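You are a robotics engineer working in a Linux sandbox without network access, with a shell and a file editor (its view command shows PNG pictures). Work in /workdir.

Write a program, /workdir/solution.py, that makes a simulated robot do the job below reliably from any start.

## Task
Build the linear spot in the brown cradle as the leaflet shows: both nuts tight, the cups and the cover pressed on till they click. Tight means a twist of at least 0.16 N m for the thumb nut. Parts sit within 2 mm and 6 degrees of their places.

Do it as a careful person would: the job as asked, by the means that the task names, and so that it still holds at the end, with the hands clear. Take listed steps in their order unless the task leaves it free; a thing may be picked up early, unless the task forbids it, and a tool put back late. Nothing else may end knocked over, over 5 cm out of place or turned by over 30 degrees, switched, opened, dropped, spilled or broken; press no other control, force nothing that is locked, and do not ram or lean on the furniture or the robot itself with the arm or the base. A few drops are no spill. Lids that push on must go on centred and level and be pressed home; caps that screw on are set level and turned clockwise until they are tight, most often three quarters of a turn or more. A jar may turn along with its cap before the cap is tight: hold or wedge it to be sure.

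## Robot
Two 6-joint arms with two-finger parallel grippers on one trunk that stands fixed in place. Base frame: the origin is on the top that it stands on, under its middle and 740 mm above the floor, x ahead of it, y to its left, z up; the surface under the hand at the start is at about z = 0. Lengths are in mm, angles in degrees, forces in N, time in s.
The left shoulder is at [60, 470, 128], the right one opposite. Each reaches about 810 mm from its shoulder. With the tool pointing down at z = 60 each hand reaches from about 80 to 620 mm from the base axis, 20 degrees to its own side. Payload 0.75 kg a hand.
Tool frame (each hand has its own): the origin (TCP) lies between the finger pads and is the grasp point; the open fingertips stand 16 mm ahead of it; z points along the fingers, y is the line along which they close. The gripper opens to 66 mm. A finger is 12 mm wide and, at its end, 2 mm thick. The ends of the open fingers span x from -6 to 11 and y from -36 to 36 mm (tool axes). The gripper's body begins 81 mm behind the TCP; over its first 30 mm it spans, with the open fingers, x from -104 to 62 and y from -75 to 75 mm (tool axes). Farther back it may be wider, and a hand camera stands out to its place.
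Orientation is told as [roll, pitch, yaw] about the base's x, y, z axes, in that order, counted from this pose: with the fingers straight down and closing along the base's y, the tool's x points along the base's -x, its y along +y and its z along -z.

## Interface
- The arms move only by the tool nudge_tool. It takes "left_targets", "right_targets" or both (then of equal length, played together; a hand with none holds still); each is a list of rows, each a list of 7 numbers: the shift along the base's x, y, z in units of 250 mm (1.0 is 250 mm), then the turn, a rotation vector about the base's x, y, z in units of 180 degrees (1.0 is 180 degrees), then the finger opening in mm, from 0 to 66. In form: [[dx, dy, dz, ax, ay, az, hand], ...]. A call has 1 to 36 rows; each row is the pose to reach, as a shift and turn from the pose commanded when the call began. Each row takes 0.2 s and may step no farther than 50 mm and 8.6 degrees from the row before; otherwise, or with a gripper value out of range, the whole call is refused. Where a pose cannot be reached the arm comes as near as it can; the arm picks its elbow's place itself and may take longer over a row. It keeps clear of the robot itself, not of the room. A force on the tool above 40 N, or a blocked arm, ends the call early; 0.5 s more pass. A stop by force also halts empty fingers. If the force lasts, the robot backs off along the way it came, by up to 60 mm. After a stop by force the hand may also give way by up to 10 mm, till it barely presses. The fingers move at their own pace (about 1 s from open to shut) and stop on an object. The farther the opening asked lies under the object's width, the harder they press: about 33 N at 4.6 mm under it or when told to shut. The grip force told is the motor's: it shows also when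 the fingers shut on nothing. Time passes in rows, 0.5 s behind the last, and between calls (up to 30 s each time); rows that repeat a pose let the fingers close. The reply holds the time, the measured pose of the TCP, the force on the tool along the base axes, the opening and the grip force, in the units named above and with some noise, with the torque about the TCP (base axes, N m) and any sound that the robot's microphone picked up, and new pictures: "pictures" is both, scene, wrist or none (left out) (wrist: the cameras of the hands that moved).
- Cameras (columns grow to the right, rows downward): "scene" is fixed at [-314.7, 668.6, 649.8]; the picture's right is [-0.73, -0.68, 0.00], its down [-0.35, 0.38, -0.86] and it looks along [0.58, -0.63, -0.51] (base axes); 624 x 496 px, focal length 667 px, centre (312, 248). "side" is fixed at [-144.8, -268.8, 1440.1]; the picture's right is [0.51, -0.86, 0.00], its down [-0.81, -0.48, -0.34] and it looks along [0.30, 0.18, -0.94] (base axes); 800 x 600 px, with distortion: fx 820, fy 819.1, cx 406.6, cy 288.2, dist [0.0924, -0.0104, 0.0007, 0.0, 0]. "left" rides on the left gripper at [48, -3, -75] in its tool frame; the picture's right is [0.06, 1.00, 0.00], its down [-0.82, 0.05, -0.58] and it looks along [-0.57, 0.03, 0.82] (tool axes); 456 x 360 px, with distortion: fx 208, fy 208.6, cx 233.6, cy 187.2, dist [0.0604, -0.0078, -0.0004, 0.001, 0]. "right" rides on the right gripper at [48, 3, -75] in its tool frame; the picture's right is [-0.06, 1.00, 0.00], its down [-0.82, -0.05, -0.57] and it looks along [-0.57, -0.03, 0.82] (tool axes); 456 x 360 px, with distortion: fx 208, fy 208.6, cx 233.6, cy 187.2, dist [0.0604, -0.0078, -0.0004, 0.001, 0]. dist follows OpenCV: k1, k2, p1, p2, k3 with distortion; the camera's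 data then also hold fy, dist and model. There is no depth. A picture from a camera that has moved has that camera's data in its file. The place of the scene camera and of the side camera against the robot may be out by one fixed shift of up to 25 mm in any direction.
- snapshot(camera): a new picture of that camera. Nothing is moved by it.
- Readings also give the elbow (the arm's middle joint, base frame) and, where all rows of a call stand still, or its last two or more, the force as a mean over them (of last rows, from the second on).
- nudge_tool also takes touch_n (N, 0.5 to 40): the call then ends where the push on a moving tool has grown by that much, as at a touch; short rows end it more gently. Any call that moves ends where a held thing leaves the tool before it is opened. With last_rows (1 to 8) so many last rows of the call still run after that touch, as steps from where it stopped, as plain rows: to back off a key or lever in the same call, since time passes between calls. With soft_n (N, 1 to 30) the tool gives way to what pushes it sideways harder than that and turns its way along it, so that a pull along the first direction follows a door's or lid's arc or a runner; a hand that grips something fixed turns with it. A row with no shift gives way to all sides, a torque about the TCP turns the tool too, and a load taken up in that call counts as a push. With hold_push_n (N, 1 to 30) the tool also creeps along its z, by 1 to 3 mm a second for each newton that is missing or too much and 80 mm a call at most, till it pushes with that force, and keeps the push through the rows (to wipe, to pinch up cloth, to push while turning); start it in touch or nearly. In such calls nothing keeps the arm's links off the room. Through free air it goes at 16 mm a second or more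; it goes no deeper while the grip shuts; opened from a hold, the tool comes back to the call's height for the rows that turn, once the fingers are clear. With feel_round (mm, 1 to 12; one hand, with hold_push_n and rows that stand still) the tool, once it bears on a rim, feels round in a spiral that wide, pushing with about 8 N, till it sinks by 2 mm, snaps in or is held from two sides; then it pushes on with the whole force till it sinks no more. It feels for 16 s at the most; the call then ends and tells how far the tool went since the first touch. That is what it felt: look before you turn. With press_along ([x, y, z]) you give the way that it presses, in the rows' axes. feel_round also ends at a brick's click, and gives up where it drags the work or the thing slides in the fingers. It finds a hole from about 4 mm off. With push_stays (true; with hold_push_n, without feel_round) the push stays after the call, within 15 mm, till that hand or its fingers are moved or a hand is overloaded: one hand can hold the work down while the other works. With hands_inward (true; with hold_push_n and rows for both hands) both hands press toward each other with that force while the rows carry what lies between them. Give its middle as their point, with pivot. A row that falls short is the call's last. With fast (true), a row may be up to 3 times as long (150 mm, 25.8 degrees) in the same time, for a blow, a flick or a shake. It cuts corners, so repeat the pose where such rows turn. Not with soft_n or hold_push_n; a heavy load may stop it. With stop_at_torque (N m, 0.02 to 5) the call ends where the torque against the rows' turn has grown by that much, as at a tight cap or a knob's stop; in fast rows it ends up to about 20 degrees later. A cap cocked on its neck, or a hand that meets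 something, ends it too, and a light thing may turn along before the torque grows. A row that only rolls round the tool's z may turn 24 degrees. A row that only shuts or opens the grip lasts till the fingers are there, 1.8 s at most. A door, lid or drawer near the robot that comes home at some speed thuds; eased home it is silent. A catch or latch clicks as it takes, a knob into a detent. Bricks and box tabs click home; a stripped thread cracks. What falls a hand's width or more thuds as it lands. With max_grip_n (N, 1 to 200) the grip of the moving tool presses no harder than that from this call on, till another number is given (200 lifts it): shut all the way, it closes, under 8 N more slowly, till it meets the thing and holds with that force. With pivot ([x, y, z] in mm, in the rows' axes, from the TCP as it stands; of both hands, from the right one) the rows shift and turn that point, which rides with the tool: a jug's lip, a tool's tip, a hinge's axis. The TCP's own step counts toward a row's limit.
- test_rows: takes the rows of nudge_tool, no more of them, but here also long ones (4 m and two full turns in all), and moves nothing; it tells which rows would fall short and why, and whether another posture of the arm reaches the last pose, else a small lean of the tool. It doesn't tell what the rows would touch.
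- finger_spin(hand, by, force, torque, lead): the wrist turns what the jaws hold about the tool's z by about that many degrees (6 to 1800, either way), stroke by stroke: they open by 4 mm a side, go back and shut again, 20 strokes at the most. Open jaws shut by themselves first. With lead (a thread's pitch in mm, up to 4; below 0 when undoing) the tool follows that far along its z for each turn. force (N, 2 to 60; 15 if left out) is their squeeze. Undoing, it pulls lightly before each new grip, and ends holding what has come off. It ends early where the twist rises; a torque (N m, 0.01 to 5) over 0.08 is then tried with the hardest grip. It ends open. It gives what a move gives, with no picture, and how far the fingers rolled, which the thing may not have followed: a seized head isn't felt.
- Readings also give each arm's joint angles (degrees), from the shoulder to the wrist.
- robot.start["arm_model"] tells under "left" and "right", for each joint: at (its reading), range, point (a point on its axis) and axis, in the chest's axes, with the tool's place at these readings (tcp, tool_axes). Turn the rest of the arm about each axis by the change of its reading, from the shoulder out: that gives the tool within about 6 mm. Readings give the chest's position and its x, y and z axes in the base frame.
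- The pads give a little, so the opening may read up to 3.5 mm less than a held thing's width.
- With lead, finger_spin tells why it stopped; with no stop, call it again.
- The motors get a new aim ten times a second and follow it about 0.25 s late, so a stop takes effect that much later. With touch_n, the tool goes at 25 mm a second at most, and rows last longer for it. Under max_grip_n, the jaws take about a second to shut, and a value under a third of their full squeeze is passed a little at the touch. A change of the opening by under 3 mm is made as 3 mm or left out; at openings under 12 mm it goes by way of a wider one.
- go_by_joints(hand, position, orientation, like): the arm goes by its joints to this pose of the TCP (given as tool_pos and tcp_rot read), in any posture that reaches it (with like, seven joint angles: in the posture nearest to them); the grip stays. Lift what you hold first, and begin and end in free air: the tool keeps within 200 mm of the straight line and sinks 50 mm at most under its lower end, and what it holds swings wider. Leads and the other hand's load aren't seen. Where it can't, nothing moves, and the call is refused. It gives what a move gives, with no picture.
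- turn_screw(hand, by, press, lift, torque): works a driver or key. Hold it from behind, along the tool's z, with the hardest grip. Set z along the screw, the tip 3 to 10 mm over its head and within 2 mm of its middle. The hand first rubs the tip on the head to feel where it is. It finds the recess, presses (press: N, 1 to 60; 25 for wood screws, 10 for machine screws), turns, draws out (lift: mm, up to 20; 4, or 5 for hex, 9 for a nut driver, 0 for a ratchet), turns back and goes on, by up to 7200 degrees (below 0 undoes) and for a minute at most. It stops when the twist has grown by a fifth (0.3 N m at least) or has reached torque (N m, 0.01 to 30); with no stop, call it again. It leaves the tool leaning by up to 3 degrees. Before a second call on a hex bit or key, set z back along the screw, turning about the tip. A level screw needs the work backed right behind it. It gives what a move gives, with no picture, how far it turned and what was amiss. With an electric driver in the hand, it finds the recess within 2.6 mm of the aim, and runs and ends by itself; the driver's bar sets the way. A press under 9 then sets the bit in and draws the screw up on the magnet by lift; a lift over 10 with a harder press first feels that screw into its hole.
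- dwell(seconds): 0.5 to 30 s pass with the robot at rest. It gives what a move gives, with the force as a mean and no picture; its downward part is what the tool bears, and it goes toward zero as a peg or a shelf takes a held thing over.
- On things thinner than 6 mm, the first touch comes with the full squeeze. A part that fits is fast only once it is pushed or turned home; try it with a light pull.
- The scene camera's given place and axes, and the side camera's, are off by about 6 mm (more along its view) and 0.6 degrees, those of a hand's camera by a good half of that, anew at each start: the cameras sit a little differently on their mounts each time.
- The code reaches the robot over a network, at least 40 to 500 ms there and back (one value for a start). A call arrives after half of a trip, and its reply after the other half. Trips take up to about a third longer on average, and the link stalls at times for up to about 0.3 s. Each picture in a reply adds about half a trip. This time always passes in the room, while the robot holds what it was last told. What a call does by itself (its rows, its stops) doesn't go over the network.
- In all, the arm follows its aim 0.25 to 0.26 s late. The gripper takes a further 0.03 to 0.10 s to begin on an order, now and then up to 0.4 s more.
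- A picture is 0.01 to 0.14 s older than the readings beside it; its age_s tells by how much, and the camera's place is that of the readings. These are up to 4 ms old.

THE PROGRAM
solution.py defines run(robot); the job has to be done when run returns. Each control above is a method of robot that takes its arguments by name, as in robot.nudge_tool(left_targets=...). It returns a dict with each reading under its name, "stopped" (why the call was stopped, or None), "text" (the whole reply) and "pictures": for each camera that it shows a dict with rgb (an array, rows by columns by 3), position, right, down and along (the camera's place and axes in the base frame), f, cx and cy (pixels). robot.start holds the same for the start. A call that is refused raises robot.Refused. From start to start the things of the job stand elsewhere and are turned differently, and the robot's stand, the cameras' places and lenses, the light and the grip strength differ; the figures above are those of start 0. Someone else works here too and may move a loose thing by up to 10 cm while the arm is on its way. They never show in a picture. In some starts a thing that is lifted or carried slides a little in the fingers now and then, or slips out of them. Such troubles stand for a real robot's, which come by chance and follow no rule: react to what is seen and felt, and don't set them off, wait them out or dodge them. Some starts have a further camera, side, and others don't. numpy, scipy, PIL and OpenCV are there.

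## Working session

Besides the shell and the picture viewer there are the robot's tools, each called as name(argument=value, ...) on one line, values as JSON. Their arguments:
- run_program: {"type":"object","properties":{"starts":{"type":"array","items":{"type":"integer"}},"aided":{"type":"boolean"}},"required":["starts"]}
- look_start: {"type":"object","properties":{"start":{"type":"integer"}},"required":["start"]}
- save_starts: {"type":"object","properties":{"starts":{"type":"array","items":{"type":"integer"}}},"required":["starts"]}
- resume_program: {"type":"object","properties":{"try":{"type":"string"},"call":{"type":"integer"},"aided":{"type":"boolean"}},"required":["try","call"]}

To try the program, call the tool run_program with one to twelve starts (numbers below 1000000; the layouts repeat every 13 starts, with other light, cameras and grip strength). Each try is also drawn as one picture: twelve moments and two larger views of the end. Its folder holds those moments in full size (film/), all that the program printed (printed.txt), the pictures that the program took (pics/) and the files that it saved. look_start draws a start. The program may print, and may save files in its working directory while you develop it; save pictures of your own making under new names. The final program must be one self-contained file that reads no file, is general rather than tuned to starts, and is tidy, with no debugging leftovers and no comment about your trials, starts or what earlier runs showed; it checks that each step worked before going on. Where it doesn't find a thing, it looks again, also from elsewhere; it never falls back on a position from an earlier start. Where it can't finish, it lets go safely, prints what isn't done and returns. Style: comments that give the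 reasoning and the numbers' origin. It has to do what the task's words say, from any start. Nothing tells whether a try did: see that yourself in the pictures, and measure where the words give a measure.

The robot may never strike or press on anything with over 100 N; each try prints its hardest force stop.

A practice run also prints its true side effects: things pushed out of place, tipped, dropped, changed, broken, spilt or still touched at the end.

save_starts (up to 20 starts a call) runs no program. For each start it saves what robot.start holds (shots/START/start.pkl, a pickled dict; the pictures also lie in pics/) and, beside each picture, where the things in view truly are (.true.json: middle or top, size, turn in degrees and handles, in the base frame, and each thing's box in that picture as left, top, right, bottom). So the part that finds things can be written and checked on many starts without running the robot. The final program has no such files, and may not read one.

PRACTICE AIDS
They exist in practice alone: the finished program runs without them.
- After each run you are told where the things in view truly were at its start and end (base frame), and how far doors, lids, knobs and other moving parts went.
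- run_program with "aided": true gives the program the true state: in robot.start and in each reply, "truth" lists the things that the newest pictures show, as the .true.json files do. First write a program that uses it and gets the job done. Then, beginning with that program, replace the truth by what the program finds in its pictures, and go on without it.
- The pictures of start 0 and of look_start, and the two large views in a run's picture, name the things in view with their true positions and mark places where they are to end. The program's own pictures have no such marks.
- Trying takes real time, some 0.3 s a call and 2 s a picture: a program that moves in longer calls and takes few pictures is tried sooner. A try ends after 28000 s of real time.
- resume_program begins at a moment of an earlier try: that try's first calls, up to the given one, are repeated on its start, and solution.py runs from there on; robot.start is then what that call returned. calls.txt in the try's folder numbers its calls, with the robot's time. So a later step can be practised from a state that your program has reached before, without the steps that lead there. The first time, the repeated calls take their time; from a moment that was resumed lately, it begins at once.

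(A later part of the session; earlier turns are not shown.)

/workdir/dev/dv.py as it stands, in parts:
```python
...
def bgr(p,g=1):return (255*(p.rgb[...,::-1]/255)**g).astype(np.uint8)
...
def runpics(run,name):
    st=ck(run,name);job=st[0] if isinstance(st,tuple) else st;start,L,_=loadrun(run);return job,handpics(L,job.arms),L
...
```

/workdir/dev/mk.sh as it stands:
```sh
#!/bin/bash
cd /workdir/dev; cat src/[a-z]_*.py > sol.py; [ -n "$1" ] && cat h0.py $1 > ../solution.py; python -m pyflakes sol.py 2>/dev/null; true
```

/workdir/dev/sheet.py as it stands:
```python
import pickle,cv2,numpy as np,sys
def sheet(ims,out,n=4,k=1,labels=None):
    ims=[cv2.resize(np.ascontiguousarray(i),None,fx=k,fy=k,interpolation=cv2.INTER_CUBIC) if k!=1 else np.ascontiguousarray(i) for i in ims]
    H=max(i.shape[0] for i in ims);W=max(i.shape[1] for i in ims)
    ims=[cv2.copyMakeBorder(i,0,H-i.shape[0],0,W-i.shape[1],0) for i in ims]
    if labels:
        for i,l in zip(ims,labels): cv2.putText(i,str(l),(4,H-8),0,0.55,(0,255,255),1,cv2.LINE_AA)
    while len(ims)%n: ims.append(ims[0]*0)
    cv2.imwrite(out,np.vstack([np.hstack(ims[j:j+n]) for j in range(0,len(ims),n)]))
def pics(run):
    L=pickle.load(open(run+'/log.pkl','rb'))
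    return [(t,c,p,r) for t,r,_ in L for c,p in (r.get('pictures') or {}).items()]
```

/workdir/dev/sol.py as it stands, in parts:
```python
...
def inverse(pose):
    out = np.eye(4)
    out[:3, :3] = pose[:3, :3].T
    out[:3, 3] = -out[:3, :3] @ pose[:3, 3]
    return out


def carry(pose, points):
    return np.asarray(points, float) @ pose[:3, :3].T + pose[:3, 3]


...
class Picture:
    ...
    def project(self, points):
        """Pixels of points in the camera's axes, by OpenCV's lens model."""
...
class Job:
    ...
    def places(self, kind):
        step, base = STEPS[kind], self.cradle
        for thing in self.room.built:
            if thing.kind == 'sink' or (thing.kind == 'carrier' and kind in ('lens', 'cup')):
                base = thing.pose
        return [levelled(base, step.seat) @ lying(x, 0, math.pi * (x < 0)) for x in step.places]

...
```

```bash
cd /workdir/dev; cat t49.py; cat t32.py; cat dv.py; cat rec.py
```

```text
from dv import *
run,name=sys.argv[1:3];calls=list(map(int,sys.argv[3:]))
job,V,L=runpics(run,name);G=job.places('cover')[0];print(G[:3,3],yaw_of(G)/DEG);ims=[]
for p in V:
    if p.call in calls:
        im=cv2.resize(bgr(p,.7),None,fx=1.45,fy=1.45,interpolation=cv2.INTER_CUBIC)[::-1,::-1].copy();cv2.putText(im,'%d %s'%(p.call,p.arm.side),(3,14),0,.5,(0,255,255));ims.append(im)
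while len(ims)%2:ims.append(ims[0]*0)
cv2.imwrite('v/a.png',np.vstack([np.hstack(ims[i:i+2]) for i in range(0,len(ims),2)]));print([p.call for p in V if p.call>calls[0]-60][:50])
from dv import *
run,name,a,b=sys.argv[1],sys.argv[2],int(sys.argv[3]),int(sys.argv[4]);cols=int(sys.argv[5]) if len(sys.argv)>5 else 3
job=ck(run,name);start,L,_=loadrun(run);ims=[]
for i in range(a-1,min(b,len(L))):
    r=L[i][3]
    for arm in job.arms:
        if arm.side in (r.get('pictures') or {}):
            im=np.ascontiguousarray(bgr(HandPicture(arm,r),.75));cv2.putText(im,'%d %s'%(i+1,arm.side),(3,14),0,.5,(0,255,255));ims.append(im)
while len(ims)%cols:ims.append(ims[0]*0)
cv2.imwrite('v/a.png',np.vstack([np.hstack(ims[i:i+cols]) for i in range(0,len(ims),cols)]));print(len(ims))
import sys,os,pickle,glob
HERE=os.path.dirname(os.path.abspath(__file__))
PIXEL_MIDDLE=0.5
os.system(HERE+'/mk.sh')
from sol import *
import rec
from sheet import sheet,pics
import lib0
def draw(pic,seen,shape,k=3,crop=None,cover=None,gamma=1,im=None):
    if im is None: im=cv2.resize((255*(pic.rgb[:,:,::-1]/255)**gamma).astype(np.uint8),None,fx=k,fy=k,interpolation=cv2.INTER_CUBIC)
    m=Marks(pic,seen,shape,cover)
    if len(m.points):
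        m.search(3);gap,tr=m.match(seen,.7)
        for p,g,t in zip(m.pixels,gap,tr):
            cv2.circle(im,tuple(np.round(((p+.5)*k-.5)*8).astype(int)),9,(0,255,0) if (abs(g)<.9 and t>.03) else (255,0,255),-1,cv2.LINE_AA,3)
    if crop and len(m.points):
        lo=np.maximum(((m.pixels.min(0)-crop)*k).astype(int),0);hi=((m.pixels.max(0)+crop)*k).astype(int)
        im=im[lo[1]:hi[1],lo[0]:hi[0]]
    return im
def shapefit(make,par,free,obs,its=4,reach=(4,2.5,1.5,1.5),doubt=spread(30,10),tie=None,verbose=True):
    """obs: list of [pic, seen]; fits params 'free' and a pose per picture."""
    par=dict(par)
    for rc in reach:
        sh=make(**par);n=len(free);H=np.eye(n)*1e-2;g=np.zeros(n);tot=0;ss=0
        alt=[make(**{**par,k:par[k]+1e-4}) for k in free]
        for o in obs:
            pic=o[0];d=o[2] if len(o)>2 else doubt
            f=Fit([(pic,np.eye(4))],sh,o[1],d,(rc,));seen=f.pose
            if len(o)<=2:o[1]=seen
            m=Marks(pic,seen,sh)
            if len(m.points)<10: continue
            m.search(rc+1);gap,tr=m.match(seen,max(.6,rc*.5));A=m.slopes(seen);w=tr*m.weights/.25
            eye=inverse(seen)[:3,3];B=np.zeros((len(gap),n));P0=sh.facing(eye)[0]
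            for j,s2 in enumerate(alt):
                P1=s2.facing(eye)[0]
                if P1.shape==P0.shape:B[:,j]=(np.clip((P1-P0)[m.index]/1e-4,-5,5)*A[:,:3]).sum(1)
            AW=A.T*w;pr=np.linalg.inv(d);S=np.linalg.inv(AW@A+pr);C=AW@B
            ga=AW@gap-(pr@to_twist(inverse(o[1])@seen))
            H+=(B.T*w)@B-C.T@S@C;g+=(B.T*w)@gap-C.T@S@ga;tot+=w.sum();ss+=w@gap**2
        dx=np.linalg.solve(H,g)
        for k,d in zip(free,dx):par[k]+=d
    sd=np.sqrt(np.diag(np.linalg.inv(H)))
    if verbose:print('rms %.3f'%np.sqrt(ss/tot),' '.join('%s=%.2f(%.2f)'%(k,par[k],s) for k,s in zip(free,sd)))
    return par
def ortho(pic,seen,x0,x1,y0,y1,z,k):
    gx,gy=np.meshgrid(x0+(np.arange(int((x1-x0)*k))+.5)/k,y1-(np.arange(int((y1-y0)*k))+.5)/k)
    L=carry(seen,np.dstack([gx,gy,gx*0+z]));px=pic.project(L)
    return pic.sample(px),pic.shows(px),L
def grid(im,x0,y1,k,step=10):
    im=np.ascontiguousarray(im)
    for x in np.arange(np.ceil(x0/step)*step,x0+im.shape[1]/k,step):
        u=int((x-x0)*k);cv2.line(im,(u,0),(u,8),(0,255,255));cv2.putText(im,'%g'%x,(u-8,20),0,.35,(0,255,255))
    for y in np.arange(np.floor(y1/step)*step,y1-im.shape[0]/k,-step):
        v=int((y1-y)*k);cv2.line(im,(0,v),(8,v),(0,255,255));cv2.putText(im,'%g'%y,(10,v+4),0,.35,(0,255,255))
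    return im
np.set_printoptions(suppress=True,linewidth=170,precision=2)
class Fake:
    def __init__(s,start):s.start=start
def loadrun(run):
    start,L,*base=pickle.load(open(sorted(glob.glob(f'/workdir/runs/{run}*'))[0]+'/log.pkl','rb'))
    L=[('','',{},{},0)]*(base[0] if base else 0)+L
    A=[Arm(Link(Fake(start)),h) for h in('left','right')];A[0].other,A[1].other=A[::-1]
    return start,L,A
def handpics(L,arms,tags=None):
    V=[]
    for i,(t,n,kw,r,dt) in enumerate(L):
        if tags is None or t in tags or t.split(' ')[0] in tags:
            for a in arms:
                if a.side in (r.get('pictures') or {}) and a.side+'_joint angles' in r:p=HandPicture(a,r);p.tag=t;p.call=i+1;V.append(p)
    return V
def bgr(p,g=1):return (255*(p.rgb[...,::-1]/255)**g).astype(np.uint8)
class Dummy:
    start={};Refused=Exception
def ck(run,name):return rec.restore(Dummy(),run,name)[1]
import json
NAMES={'heat sink':'sink','copper bar':'bar','led strip':'strip','lens carrier':'carrier','spring clip':'clip','cell lens':'lens','thumb nut':'nut','glare cup':'cup'}
def topose(t):
    k=NAMES.get(t['name'],'cover');P=lying(*t['centre'][:2],t['yaw']*DEG,t['foot_top_z'][0]);return k,P
def truth(s):
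    T={}
    for f in glob.glob(f'/workdir/shots/{s%13}/pics/*.true.json'):
        for t in json.load(open(f))['things']:T[(t['name'],*t['centre'])]=t
    return list(T.values())
def survey(s,cals=None):
    start,L,arms=loadrun(f'010_start{s}');E,C=(cals or pickle.load(open(HERE+'/cal12.pkl','rb')))[s]
    for a,e in zip(arms,E):a.errors=e.copy()
    V=handpics(L,arms)
    for a in arms:a.table_colour=np.median([np.median(p.rgb[p.clear],0) for p in V if p.arm is a and p.tag=='survey'],0)
    return arms,C,V
def runpics(run,name):
    st=ck(run,name);job=st[0] if isinstance(st,tuple) else st;start,L,_=loadrun(run);return job,handpics(L,job.arms),L
def zoom(p,P,shape,r=70,k=5,at=(0,0,0),cover=None,g=.7,marks=True):
    seen=inverse(p.pose)@P;c=p.project(carry(seen,at));im=draw(p,seen,shape,k,cover=cover,gamma=g) if marks else cv2.resize(bgr(p,g),None,fx=k,fy=k,interpolation=cv2.INTER_CUBIC)
    return cv2.getRectSubPix(im,(2*r*k,int(1.5*r*k)),tuple(map(float,(c+.5)*k)))
import pickle, time as _time, glob, numpy as np, traceback, io
np.set_printoptions(suppress=True, precision=2, linewidth=170, legacy="1.25")
class Rec:
    """Wraps the robot: logs every call, saves checkpoints."""
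    def __init__(s, robot, base=0):
        s._r = robot; s.start = robot.start; s.Refused = robot.Refused; s.log = []; s.tag = ''; s.base = base; s.first = dict(robot.start)
    def __getattr__(s, name):
        if name.startswith('_'): raise AttributeError(name)
        f = getattr(s._r, name)
        def call(**kw):
            t = _time.time()
            try: rep = f(**kw)
            except s.Refused as e:
                print('REFUSED', s.n, name, e); raise
            s.log.append((s.tag, name, kw, dict(rep), _time.time() - t))
            if rep.get('stopped'): print('STOP', s.n, s.tag, rep['stopped'])
            odd = {k: v for k, v in rep.items() if k not in s.first and k not in ('stopped', 'pictures', 'text', 'truth') and 'allow a turn' not in k and 'mean force' not in k}
            if odd: print('  #', s.n, odd)
            return rep
        return call
    @property
    def n(s): return s.base + len(s.log)
    def save(s): pickle.dump((s.first, s.log, s.base), open('log.pkl', 'wb'))
    def keep(s, name, state):
        class P(pickle.Pickler):
            def persistent_id(self, o): return 'robot' if o is s else None
        with open(f'ck_{name}.pkl', 'wb') as f: P(f).dump((s.n, s.first, state))
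        print('CHECKPOINT', name, s.n)
def restore(robot, run, name):
    R = Rec(robot)
    class U(pickle.Unpickler):
        def persistent_load(self, p): return R
    R.base, R.first, state = U(open(sorted(glob.glob(f'/workdir/runs/{run}*'))[0] + f'/ck_{name}.pkl', 'rb')).load()
    if hasattr(state,"room") and not hasattr(state.room,"failed"): state.room.failed=[]
    if hasattr(state,"room") and not hasattr(state.room,"set_on"): state.room.set_on=[]
    for a in getattr(state,"arms",[]): a.__dict__.setdefault("drag",0.0)
    return R, state
```

```bash
cd /workdir/dev; python t49.py 055_start77 1226 1156 1179 1189 1203; grep -n "sink at" ../runs/055_start77/out.txt | tr '\n' ' '; ls ../runs/055_start77 | grep -v ck_
```

```text
[386.38  45.62  36.3 ] 90.40952147145708
[1097, 1099, 1111, 1114, 1125, 1127, 1129, 1131, 1135, 1156, 1159, 1162, 1170, 1172, 1174, 1177, 1178, 1181, 1182, 1190, 1191, 1193, 1194, 1204, 1205, 1207, 1208, 1219, 1220, 1223, 1226, 1228, 1231, 1240, 1242, 1244, 1247, 1248, 1251, 1252, 1260, 1261, 1262, 1263, 1271, 1272, 1273, 1274, 1292, 1293]
27:  sink at [-0.1  -0.49 -0.14] 59:  sink at [ 0.12 -0.46 -0.13] 91:  sink at [-0.08 -0.51 -0.1 ] 124:  sink at [-0.14 -1.16  0.12] 172:  sink at [ 0.68 -0.59 -0.14] 220:  sink at [ 0.84 -0.33  0.  ] 245:  sink at [ 0.55 -0.54 -0.21] 270:  sink at [ 0.36 -0.35 -0.23] 295:  sink at [ 0.58 -0.18 -0.23] 320:  sink at [ 0.51 -0.3  -0.3 ] 345:  sink at [ 0.94 -0.86 -0.  ] 483:  sink at [ 0.72 -1.65  0.02] 502:  sink at [ 0.33 -0.37  0.12] 521:  sink at [ 0.95 -0.28  0.03] 540:  sink at [ 0.31 -0.34  0.01] 559:  sink at [ 0.35 -0.2   0.05] 585:  sink at [ 1.51 -0.43 -0.04] 621:  sink at [-0.04 -1.05 -0.2 ] __pycache__
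calls.txt
film
film.png
log.pkl
out.txt
pics
printed.txt
sol.py
solution.py
```

```bash
cd /workdir/dev; python t49.py 055_start77 1226 1156 1177 1181 1190 1204 1207; tail -40 ../runs/055_start77/printed.txt | cut -c1-400
```

```text
[386.38  45.62  36.3 ] 90.40952147145708
[1097, 1099, 1111, 1114, 1125, 1127, 1129, 1131, 1135, 1156, 1159, 1162, 1170, 1172, 1174, 1177, 1178, 1181, 1182, 1190, 1191, 1193, 1194, 1204, 1205, 1207, 1208, 1219, 1220, 1223, 1226, 1228, 1231, 1240, 1242, 1244, 1247, 1248, 1251, 1252, 1260, 1261, 1262, 1263, 1271, 1272, 1273, 1274, 1292, 1293]
built 18 troubles {'cover': 4} t 3922 real 4311
```

View /workdir/dev/v/a.png

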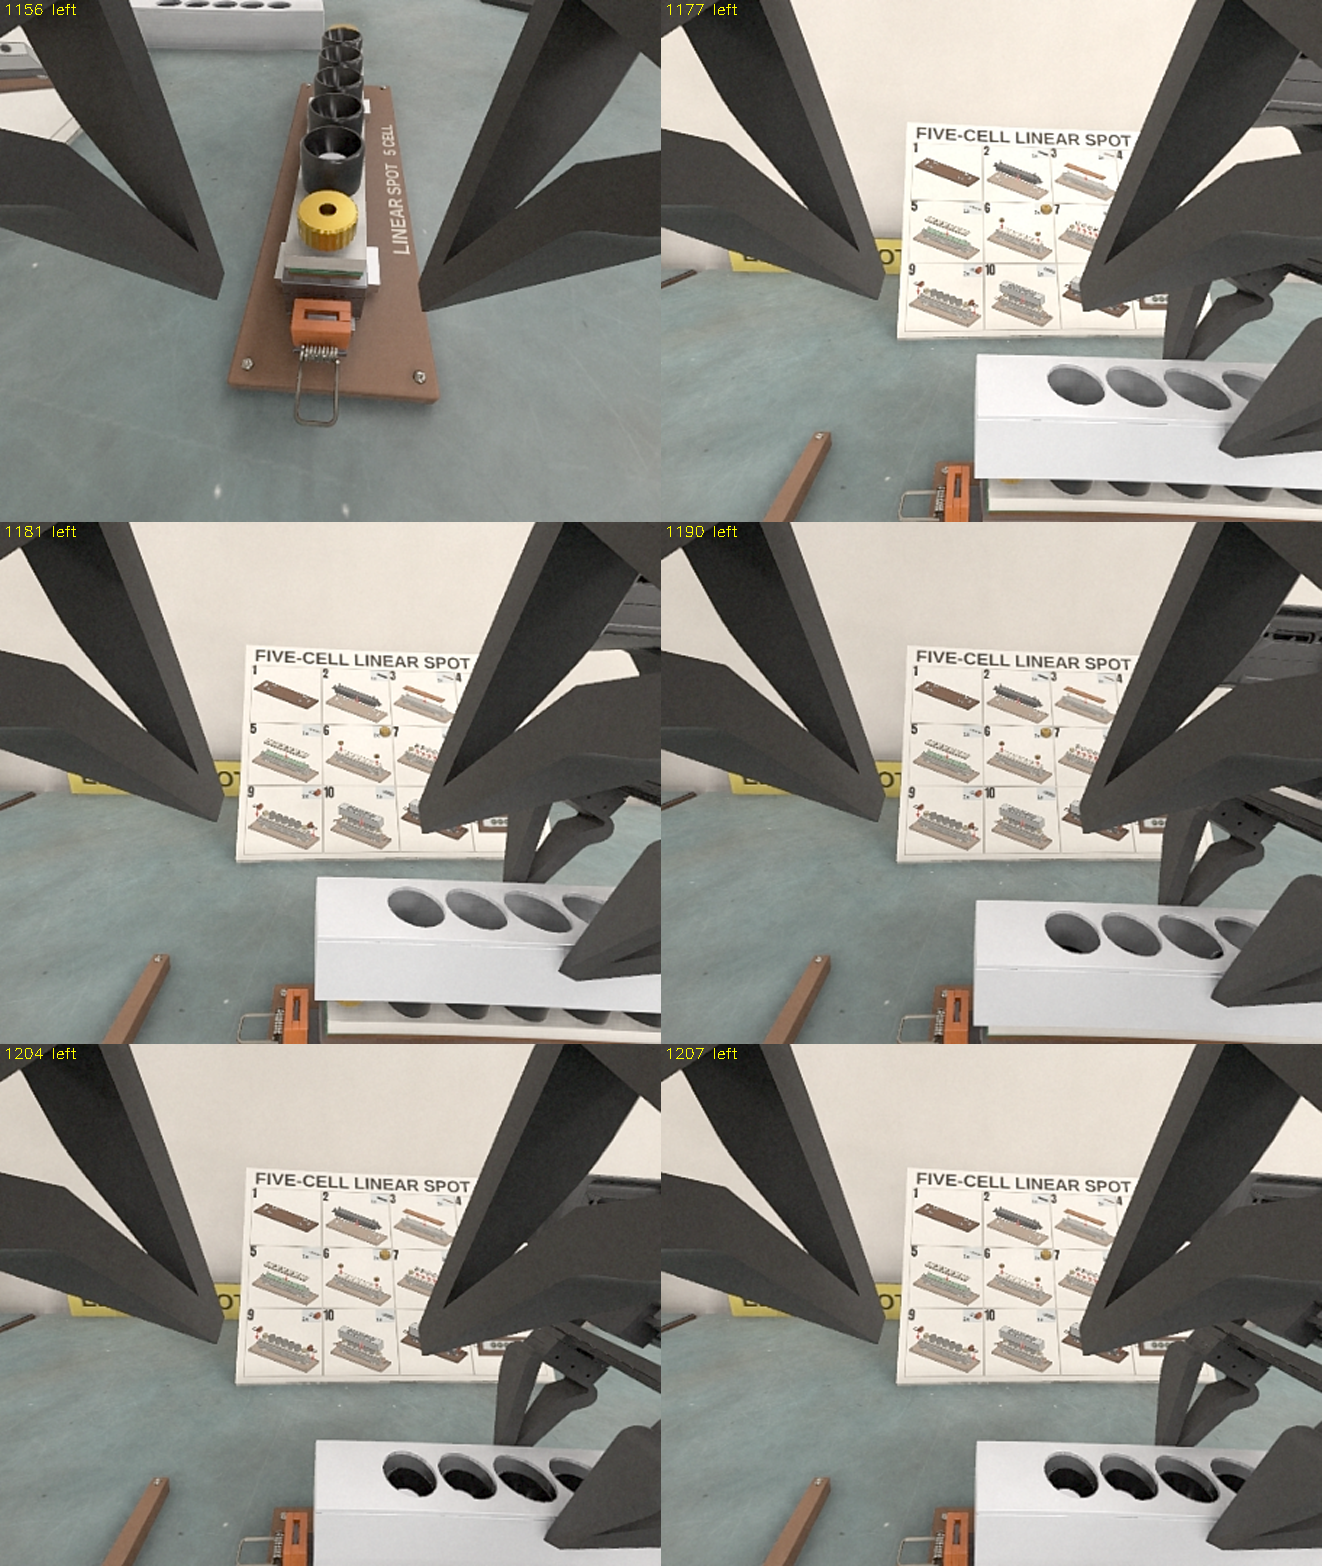

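```bash
cd /workdir/dev; grep -n "" ../runs/055_start77/out.txt | sed -n '711,$p' | grep -v aligned | cut -c1-150; cat > t50.py <<'E'
from dv import *
run,name=sys.argv[1:3];x=float(sys.argv[3]);calls=list(map(int,sys.argv[4:]))
job,V,L=runpics(run,name);G=job.places('cover')[0];ims=[]
for p in V:
    if p.call in calls:
        seen=inverse(p.pose)@G;c=p.project(carry(seen,(x,0,8)));k=5;r=60
        im=cv2.resize(bgr(p,.7),None,fx=k,fy=k,interpolation=cv2.INTER_CUBIC)
        im=cv2.getRectSubPix(im,(2*r*k,int(1.5*r*k)),tuple(map(float,(c+.5)*k)))[::-1,::-1].copy();cv2.putText(im,'%d %s'%(p.call,p.arm.side),(3,14),0,.5,(0,255,255));ims.append(im)
while len(ims)%2:ims.append(ims[0]*0)
cv2.imwrite('v/a.png',np.vstack([np.hstack(ims[i:i+2]) for i in range(0,len(ims),2)]));print([p.call for p in V if p.call>calls[0]-10])
E
python t50.py 055_start77 1226 112 1219 1220 1223 1226 1228 1231
```

```text
714:  measured [-0.07 -0.07  0.07 -0.05  0.06  0.  ] 0.95 off [ 0.01 -0.15  4.11  0.08  0.21  0.11]
715:  settled 1264 [-0.08 -0.28 -0.07]
716:  lowered to 49.0 1269 [-0.37 -1.25 -5.91 -0.58  0.88 -0.13] [-1.0, 0.7, -2.9]
721:  measured [ 0.68 -0.01 -0.53 -0.14 -0.2  -0.  ] 0.88 off [ 0.39 -0.46  3.04 -0.04  0.11  0.12]
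722:  settled 1272 [ 0.76  0.1  -0.17]
727:  measured [-0.91 -0.28  0.53 -0.11  0.18 -0.01] 0.8 off [-0.5  -0.45  3.86 -0.11  0.26  0.12]
728:  settled 1279 [-0.31 -0.25  0.15]
729:  lowered to 36.0 1286 [ 0.9   0.19 -0.19 -0.54  0.06 -0.16] [1.2, -2.3, 1.2]
734:  seat cover 1293 [-1.39 -1.03  2.7  -0.97 -1.08 -0.31] 0.92 443
737:  seat cover 1296 [-1.41 -0.1   3.35 -0.27 -1.28 -0.22] 1.0 284
740:  seat cover 1299 [-1.03  0.25  3.2  -0.11 -1.23 -0.08] 0.99 246
741:   real 3832 cpu 98
742:TROUBLE 1299 the cover is not seated
743:CHECKPOINT 1299 1299
744:COVER 1299 3476 left True 0.7 [386.49  44.21  39.65] [386.38  45.62  36.3 ] tilt 13 9.0
745:  refit cover [-1.1   0.19  0.44  0.11  1.34  0.06] 0.99 272
746:  refit cover [-0.04  0.18  0.01 -0.02 -0.    0.01] 0.99 280
747:  at grasp [ 0.16 -0.3  -0.06  0.27  0.25 -0.05]
748:  in hand [-0.24 -0.07 -0.02 -0.01  0.06 -0.01] 0.98 265 42.2
749:  in hand [ 0.03  0.01 -0.02  0.02 -0.02 -0.01] 0.97 266 42.2
750:  in hand [-0.    0.01  0.02  0.05  0.01  0.  ] 0.97 265 42.2
755:  measured [ 0.56 -0.08 -0.5  -0.03 -0.2   0.04] 0.92 off [ 1.33 -0.02  5.42  0.21 -0.4   0.38]
756:  settled 1325 [-0.33  0.17 -0.11]
761:  measured [ 0.01  0.   -0.01 -0.02  0.    0.  ] 0.91 off [ 0.24  0.41  5.    0.41 -0.23  0.06]
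762:  settled 1327 [-0.12 -0.04 -0.11]
763:  lowered to 63.0 1332 [-0.23  0.15 -6.1  -0.3   0.59  0.08] [0.0, -0.1, -2.7]
768:  measured [-0.27  0.22  0.19  0.12  0.06  0.03] 0.84 off [-1.5  -0.16  3.98  0.25  0.25  0.18]
769:  settled 1340 [-0.85 -0.19  0.01]
774:  measured [ 0.11 -0.14 -0.05  0.01  0.03 -0.02] 0.91 off [ 0.5   1.17  7.02  0.45 -0.36 -0.1 ]
775:  settled 1345 [-0.17 -0.21 -0.  ]
776:  lowered to 49.0 1350 [-0.15 -2.17 -4.65 -0.58  0.71 -0.18] [1.7, -2.3, -0.8]
781:  measured [-0.07  0.14  0.06  0.   -0.07 -0.05] 0.87 off [-0.29 -1.09  5.74  0.05 -0.11  0.07]
782:  settled 1356 [-0.53 -0.45 -0.02]
787:  measured [-0.16 -0.02 -0.09 -0.06  0.03 -0.03] 0.91 off [ 0.17  1.28  6.78  0.45 -0.34 -0.04]
788:  settled 1359 [ 0.11 -0.18  0.02]
789:  lowered to 36.0 1366 [ 1.16  0.38 -0.53 -0.31 -0.14 -0.07] [2.2, -2.6, 0.5]
794:  seat cover 1373 [-0.73 -0.05  3.03  0.18 -1.13 -0.04] 0.9 499
797:  seat cover 1376 [-0.78  0.14  3.23 -0.33 -1.28 -0.29] 1.0 284
800:  seat cover 1379 [-1.04 -0.09  3.15  0.03 -1.25  0.14] 0.99 254
801:   real 4059 cpu 101
802:TROUBLE 1379 the cover is not seated
803:CHECKPOINT 1379 1379
804:COVER 1379 3695 left True 0.7 [386.24  44.84  39.53] [386.38  45.62  36.3 ] tilt 13 9.0
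805:  refit cover [-0.56  0.28  0.42  0.06  1.37  0.22] 0.99 271
806:  refit cover [-0.06  0.19  0.04  0.03  0.01  0.01] 0.97 276
807:  at grasp [ 0.13 -0.48  0.71  0.48  0.28  0.  ]
808:  in hand [ 0.32 -0.28 -0.03  0.   -0.08 -0.09] 0.97 265 42.2
809:  in hand [ 0.01 -0.01 -0.01 -0.   -0.02 -0.  ] 0.99 265 42.2
810:  in hand [-0.05  0.04  0.05  0.08  0.02  0.  ] 0.97 264 42.2
815:  measured [ 0.73  0.12 -0.59  0.23 -0.21  0.03] 0.94 off [-0.29  0.06  4.    0.34 -0.14  0.36]
816:  settled 1403 [ 0.2  -0.48 -0.01]
821:  measured [-0.05  0.01  0.04 -0.03  0.02 -0.  ] 0.92 off [-0.01  0.36  5.04  0.45 -0.19 -0.04]
822:  settled 1405 [-0.06 -0.32 -0.01]
823:  lowered to 63.0 1410 [ 0.24 -0.41 -6.24 -0.31  0.49  0.08] [3.1, -4.1, -0.8]
828:  measured [-0.21  0.07  0.12 -0.04  0.03  0.02] 0.89 off [-0.5   0.24  4.24  0.13  0.15  0.16]
829:  settled 1413 [ 0.12 -0.82 -0.19]
834:  measured [-0.04 -0.03  0.04  0.01  0.01  0.  ] 0.89 off [-0.63  0.21  4.47  0.14  0.16  0.16]
835:  settled 1423 [ 0.12 -1.18  0.15]
836:  lowered to 49.0 1428 [ 0.27 -1.2  -5.71 -0.84  0.45 -0.06] [0.1, -1.2, -1.3]
841:  measured [-0.06 -0.04  0.04 -0.21  0.01 -0.03] 0.89 off [-0.27  0.74  4.97 -0.1   0.12  0.06]
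842:  settled 1431 [-0.24 -0.78 -0.1 ]
847:  measured [-0.05 -0.07  0.05 -0.02  0.02  0.  ] 0.88 off [-0.32  0.77  5.22 -0.1   0.13  0.06]
848:  settled 1441 [ 0.49 -1.24  0.11]
849:  lowered to 36.0 1448 [ 1.27  0.36 -0.26 -0.76 -0.13  0.17] [2.5, -3.9, 1.8]
854:  seat cover 1455 [-1.05 -0.93  3.03 -1.35 -1.25 -0.08] 0.94 436
857:  seat cover 1458 [-1.03  0.2   3.27 -0.27 -1.27 -0.18] 0.99 284
860:  seat cover 1461 [-1.16 -0.22  3.25  0.04 -1.27  0.12] 0.99 256
861:Traceback (most recent call last):
862:  File "solution.py", line 12, in adv
863:    try:advance(self,kind)
864:        ~~~~~~~^^^^^^^^^^^
865:  File "/workdir/runs/055_start77/sol.py", line 2080, in advance
866:    self.bring(kind)
867:    ~~~~~~~~~~^^^^^^
868:  File "/workdir/runs/055_start77/sol.py", line 2059, in bring
869:    self.follow_stack(self.check_seat(thing, lookers, 1.5), thing.pose[:3, 3])
870:                      ~~~~~~~~~~~~~~~^^^^^^^^^^^^^^^^^^^^^
871:  File "/workdir/runs/055_start77/sol.py", line 1985, in check_seat
872:    raise Trouble('the %s is not seated' % thing.kind)
873:sol.Trouble: the cover is not seated
874:
875:   real 4311 cpu 104
876:Traceback (most recent call last):
877:  File "solution.py", line 12, in adv
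878:    try:advance(self,kind)
879:        ~~~~~~~^^^^^^^^^^^
880:  File "/workdir/runs/055_start77/sol.py", line 2080, in advance
881:    self.bring(kind)
882:    ~~~~~~~~~~^^^^^^
883:  File "/workdir/runs/055_start77/sol.py", line 2059, in bring
884:    self.follow_stack(self.check_seat(thing, lookers, 1.5), thing.pose[:3, 3])
885:                      ~~~~~~~~~~~~~~~^^^^^^^^^^^^^^^^^^^^^
886:  File "/workdir/runs/055_start77/sol.py", line 1985, in check_seat
887:    raise Trouble('the %s is not seated' % thing.kind)
888:sol.Trouble: the cover is not seated
889:
890:During handling of the above exception, another exception occurred:
891:
892:Traceback (most recent call last):
893:  File "solution.py", line 22, in drive
894:    if not job.is_done(kind):job.finish(kind)
895:                             ~~~~~~~~~~^^^^^^
896:  File "/workdir/runs/055_start77/sol.py", line 2128, in finish
897:    self.advance(kind)
898:    ~~~~~~~~~~~~^^^^^^
899:  File "solution.py", line 15, in adv
900:    if fails[kind]>limit:print(traceback.format_exc());raise Enough()
901:                                                       ^^^^^^^^^^^^^^
902:<run_path>.drive.<locals>.Enough
903:
[1219, 1220, 1223, 1226, 1228, 1231, 1240, 1242, 1244, 1247, 1248, 1251, 1252, 1260, 1261, 1262, 1263, 1271, 1272, 1273, 1274, 1292, 1293, 1296, 1299, 1302, 1305, 1316, 1318, 1320, 1323, 1324, 1326, 1327, 1334, 1335, 1341, 1342, 1352, 1353, 1357, 1358, 1372, 1373, 1376, 1379, 1382, 1385, 1394, 1396, 1398, 1401, 1402, 1404, 1405, 1412, 1413, 1414, 1415, 1430, 1431, 1432, 1433, 1454, 1455, 1458, 1461]
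```

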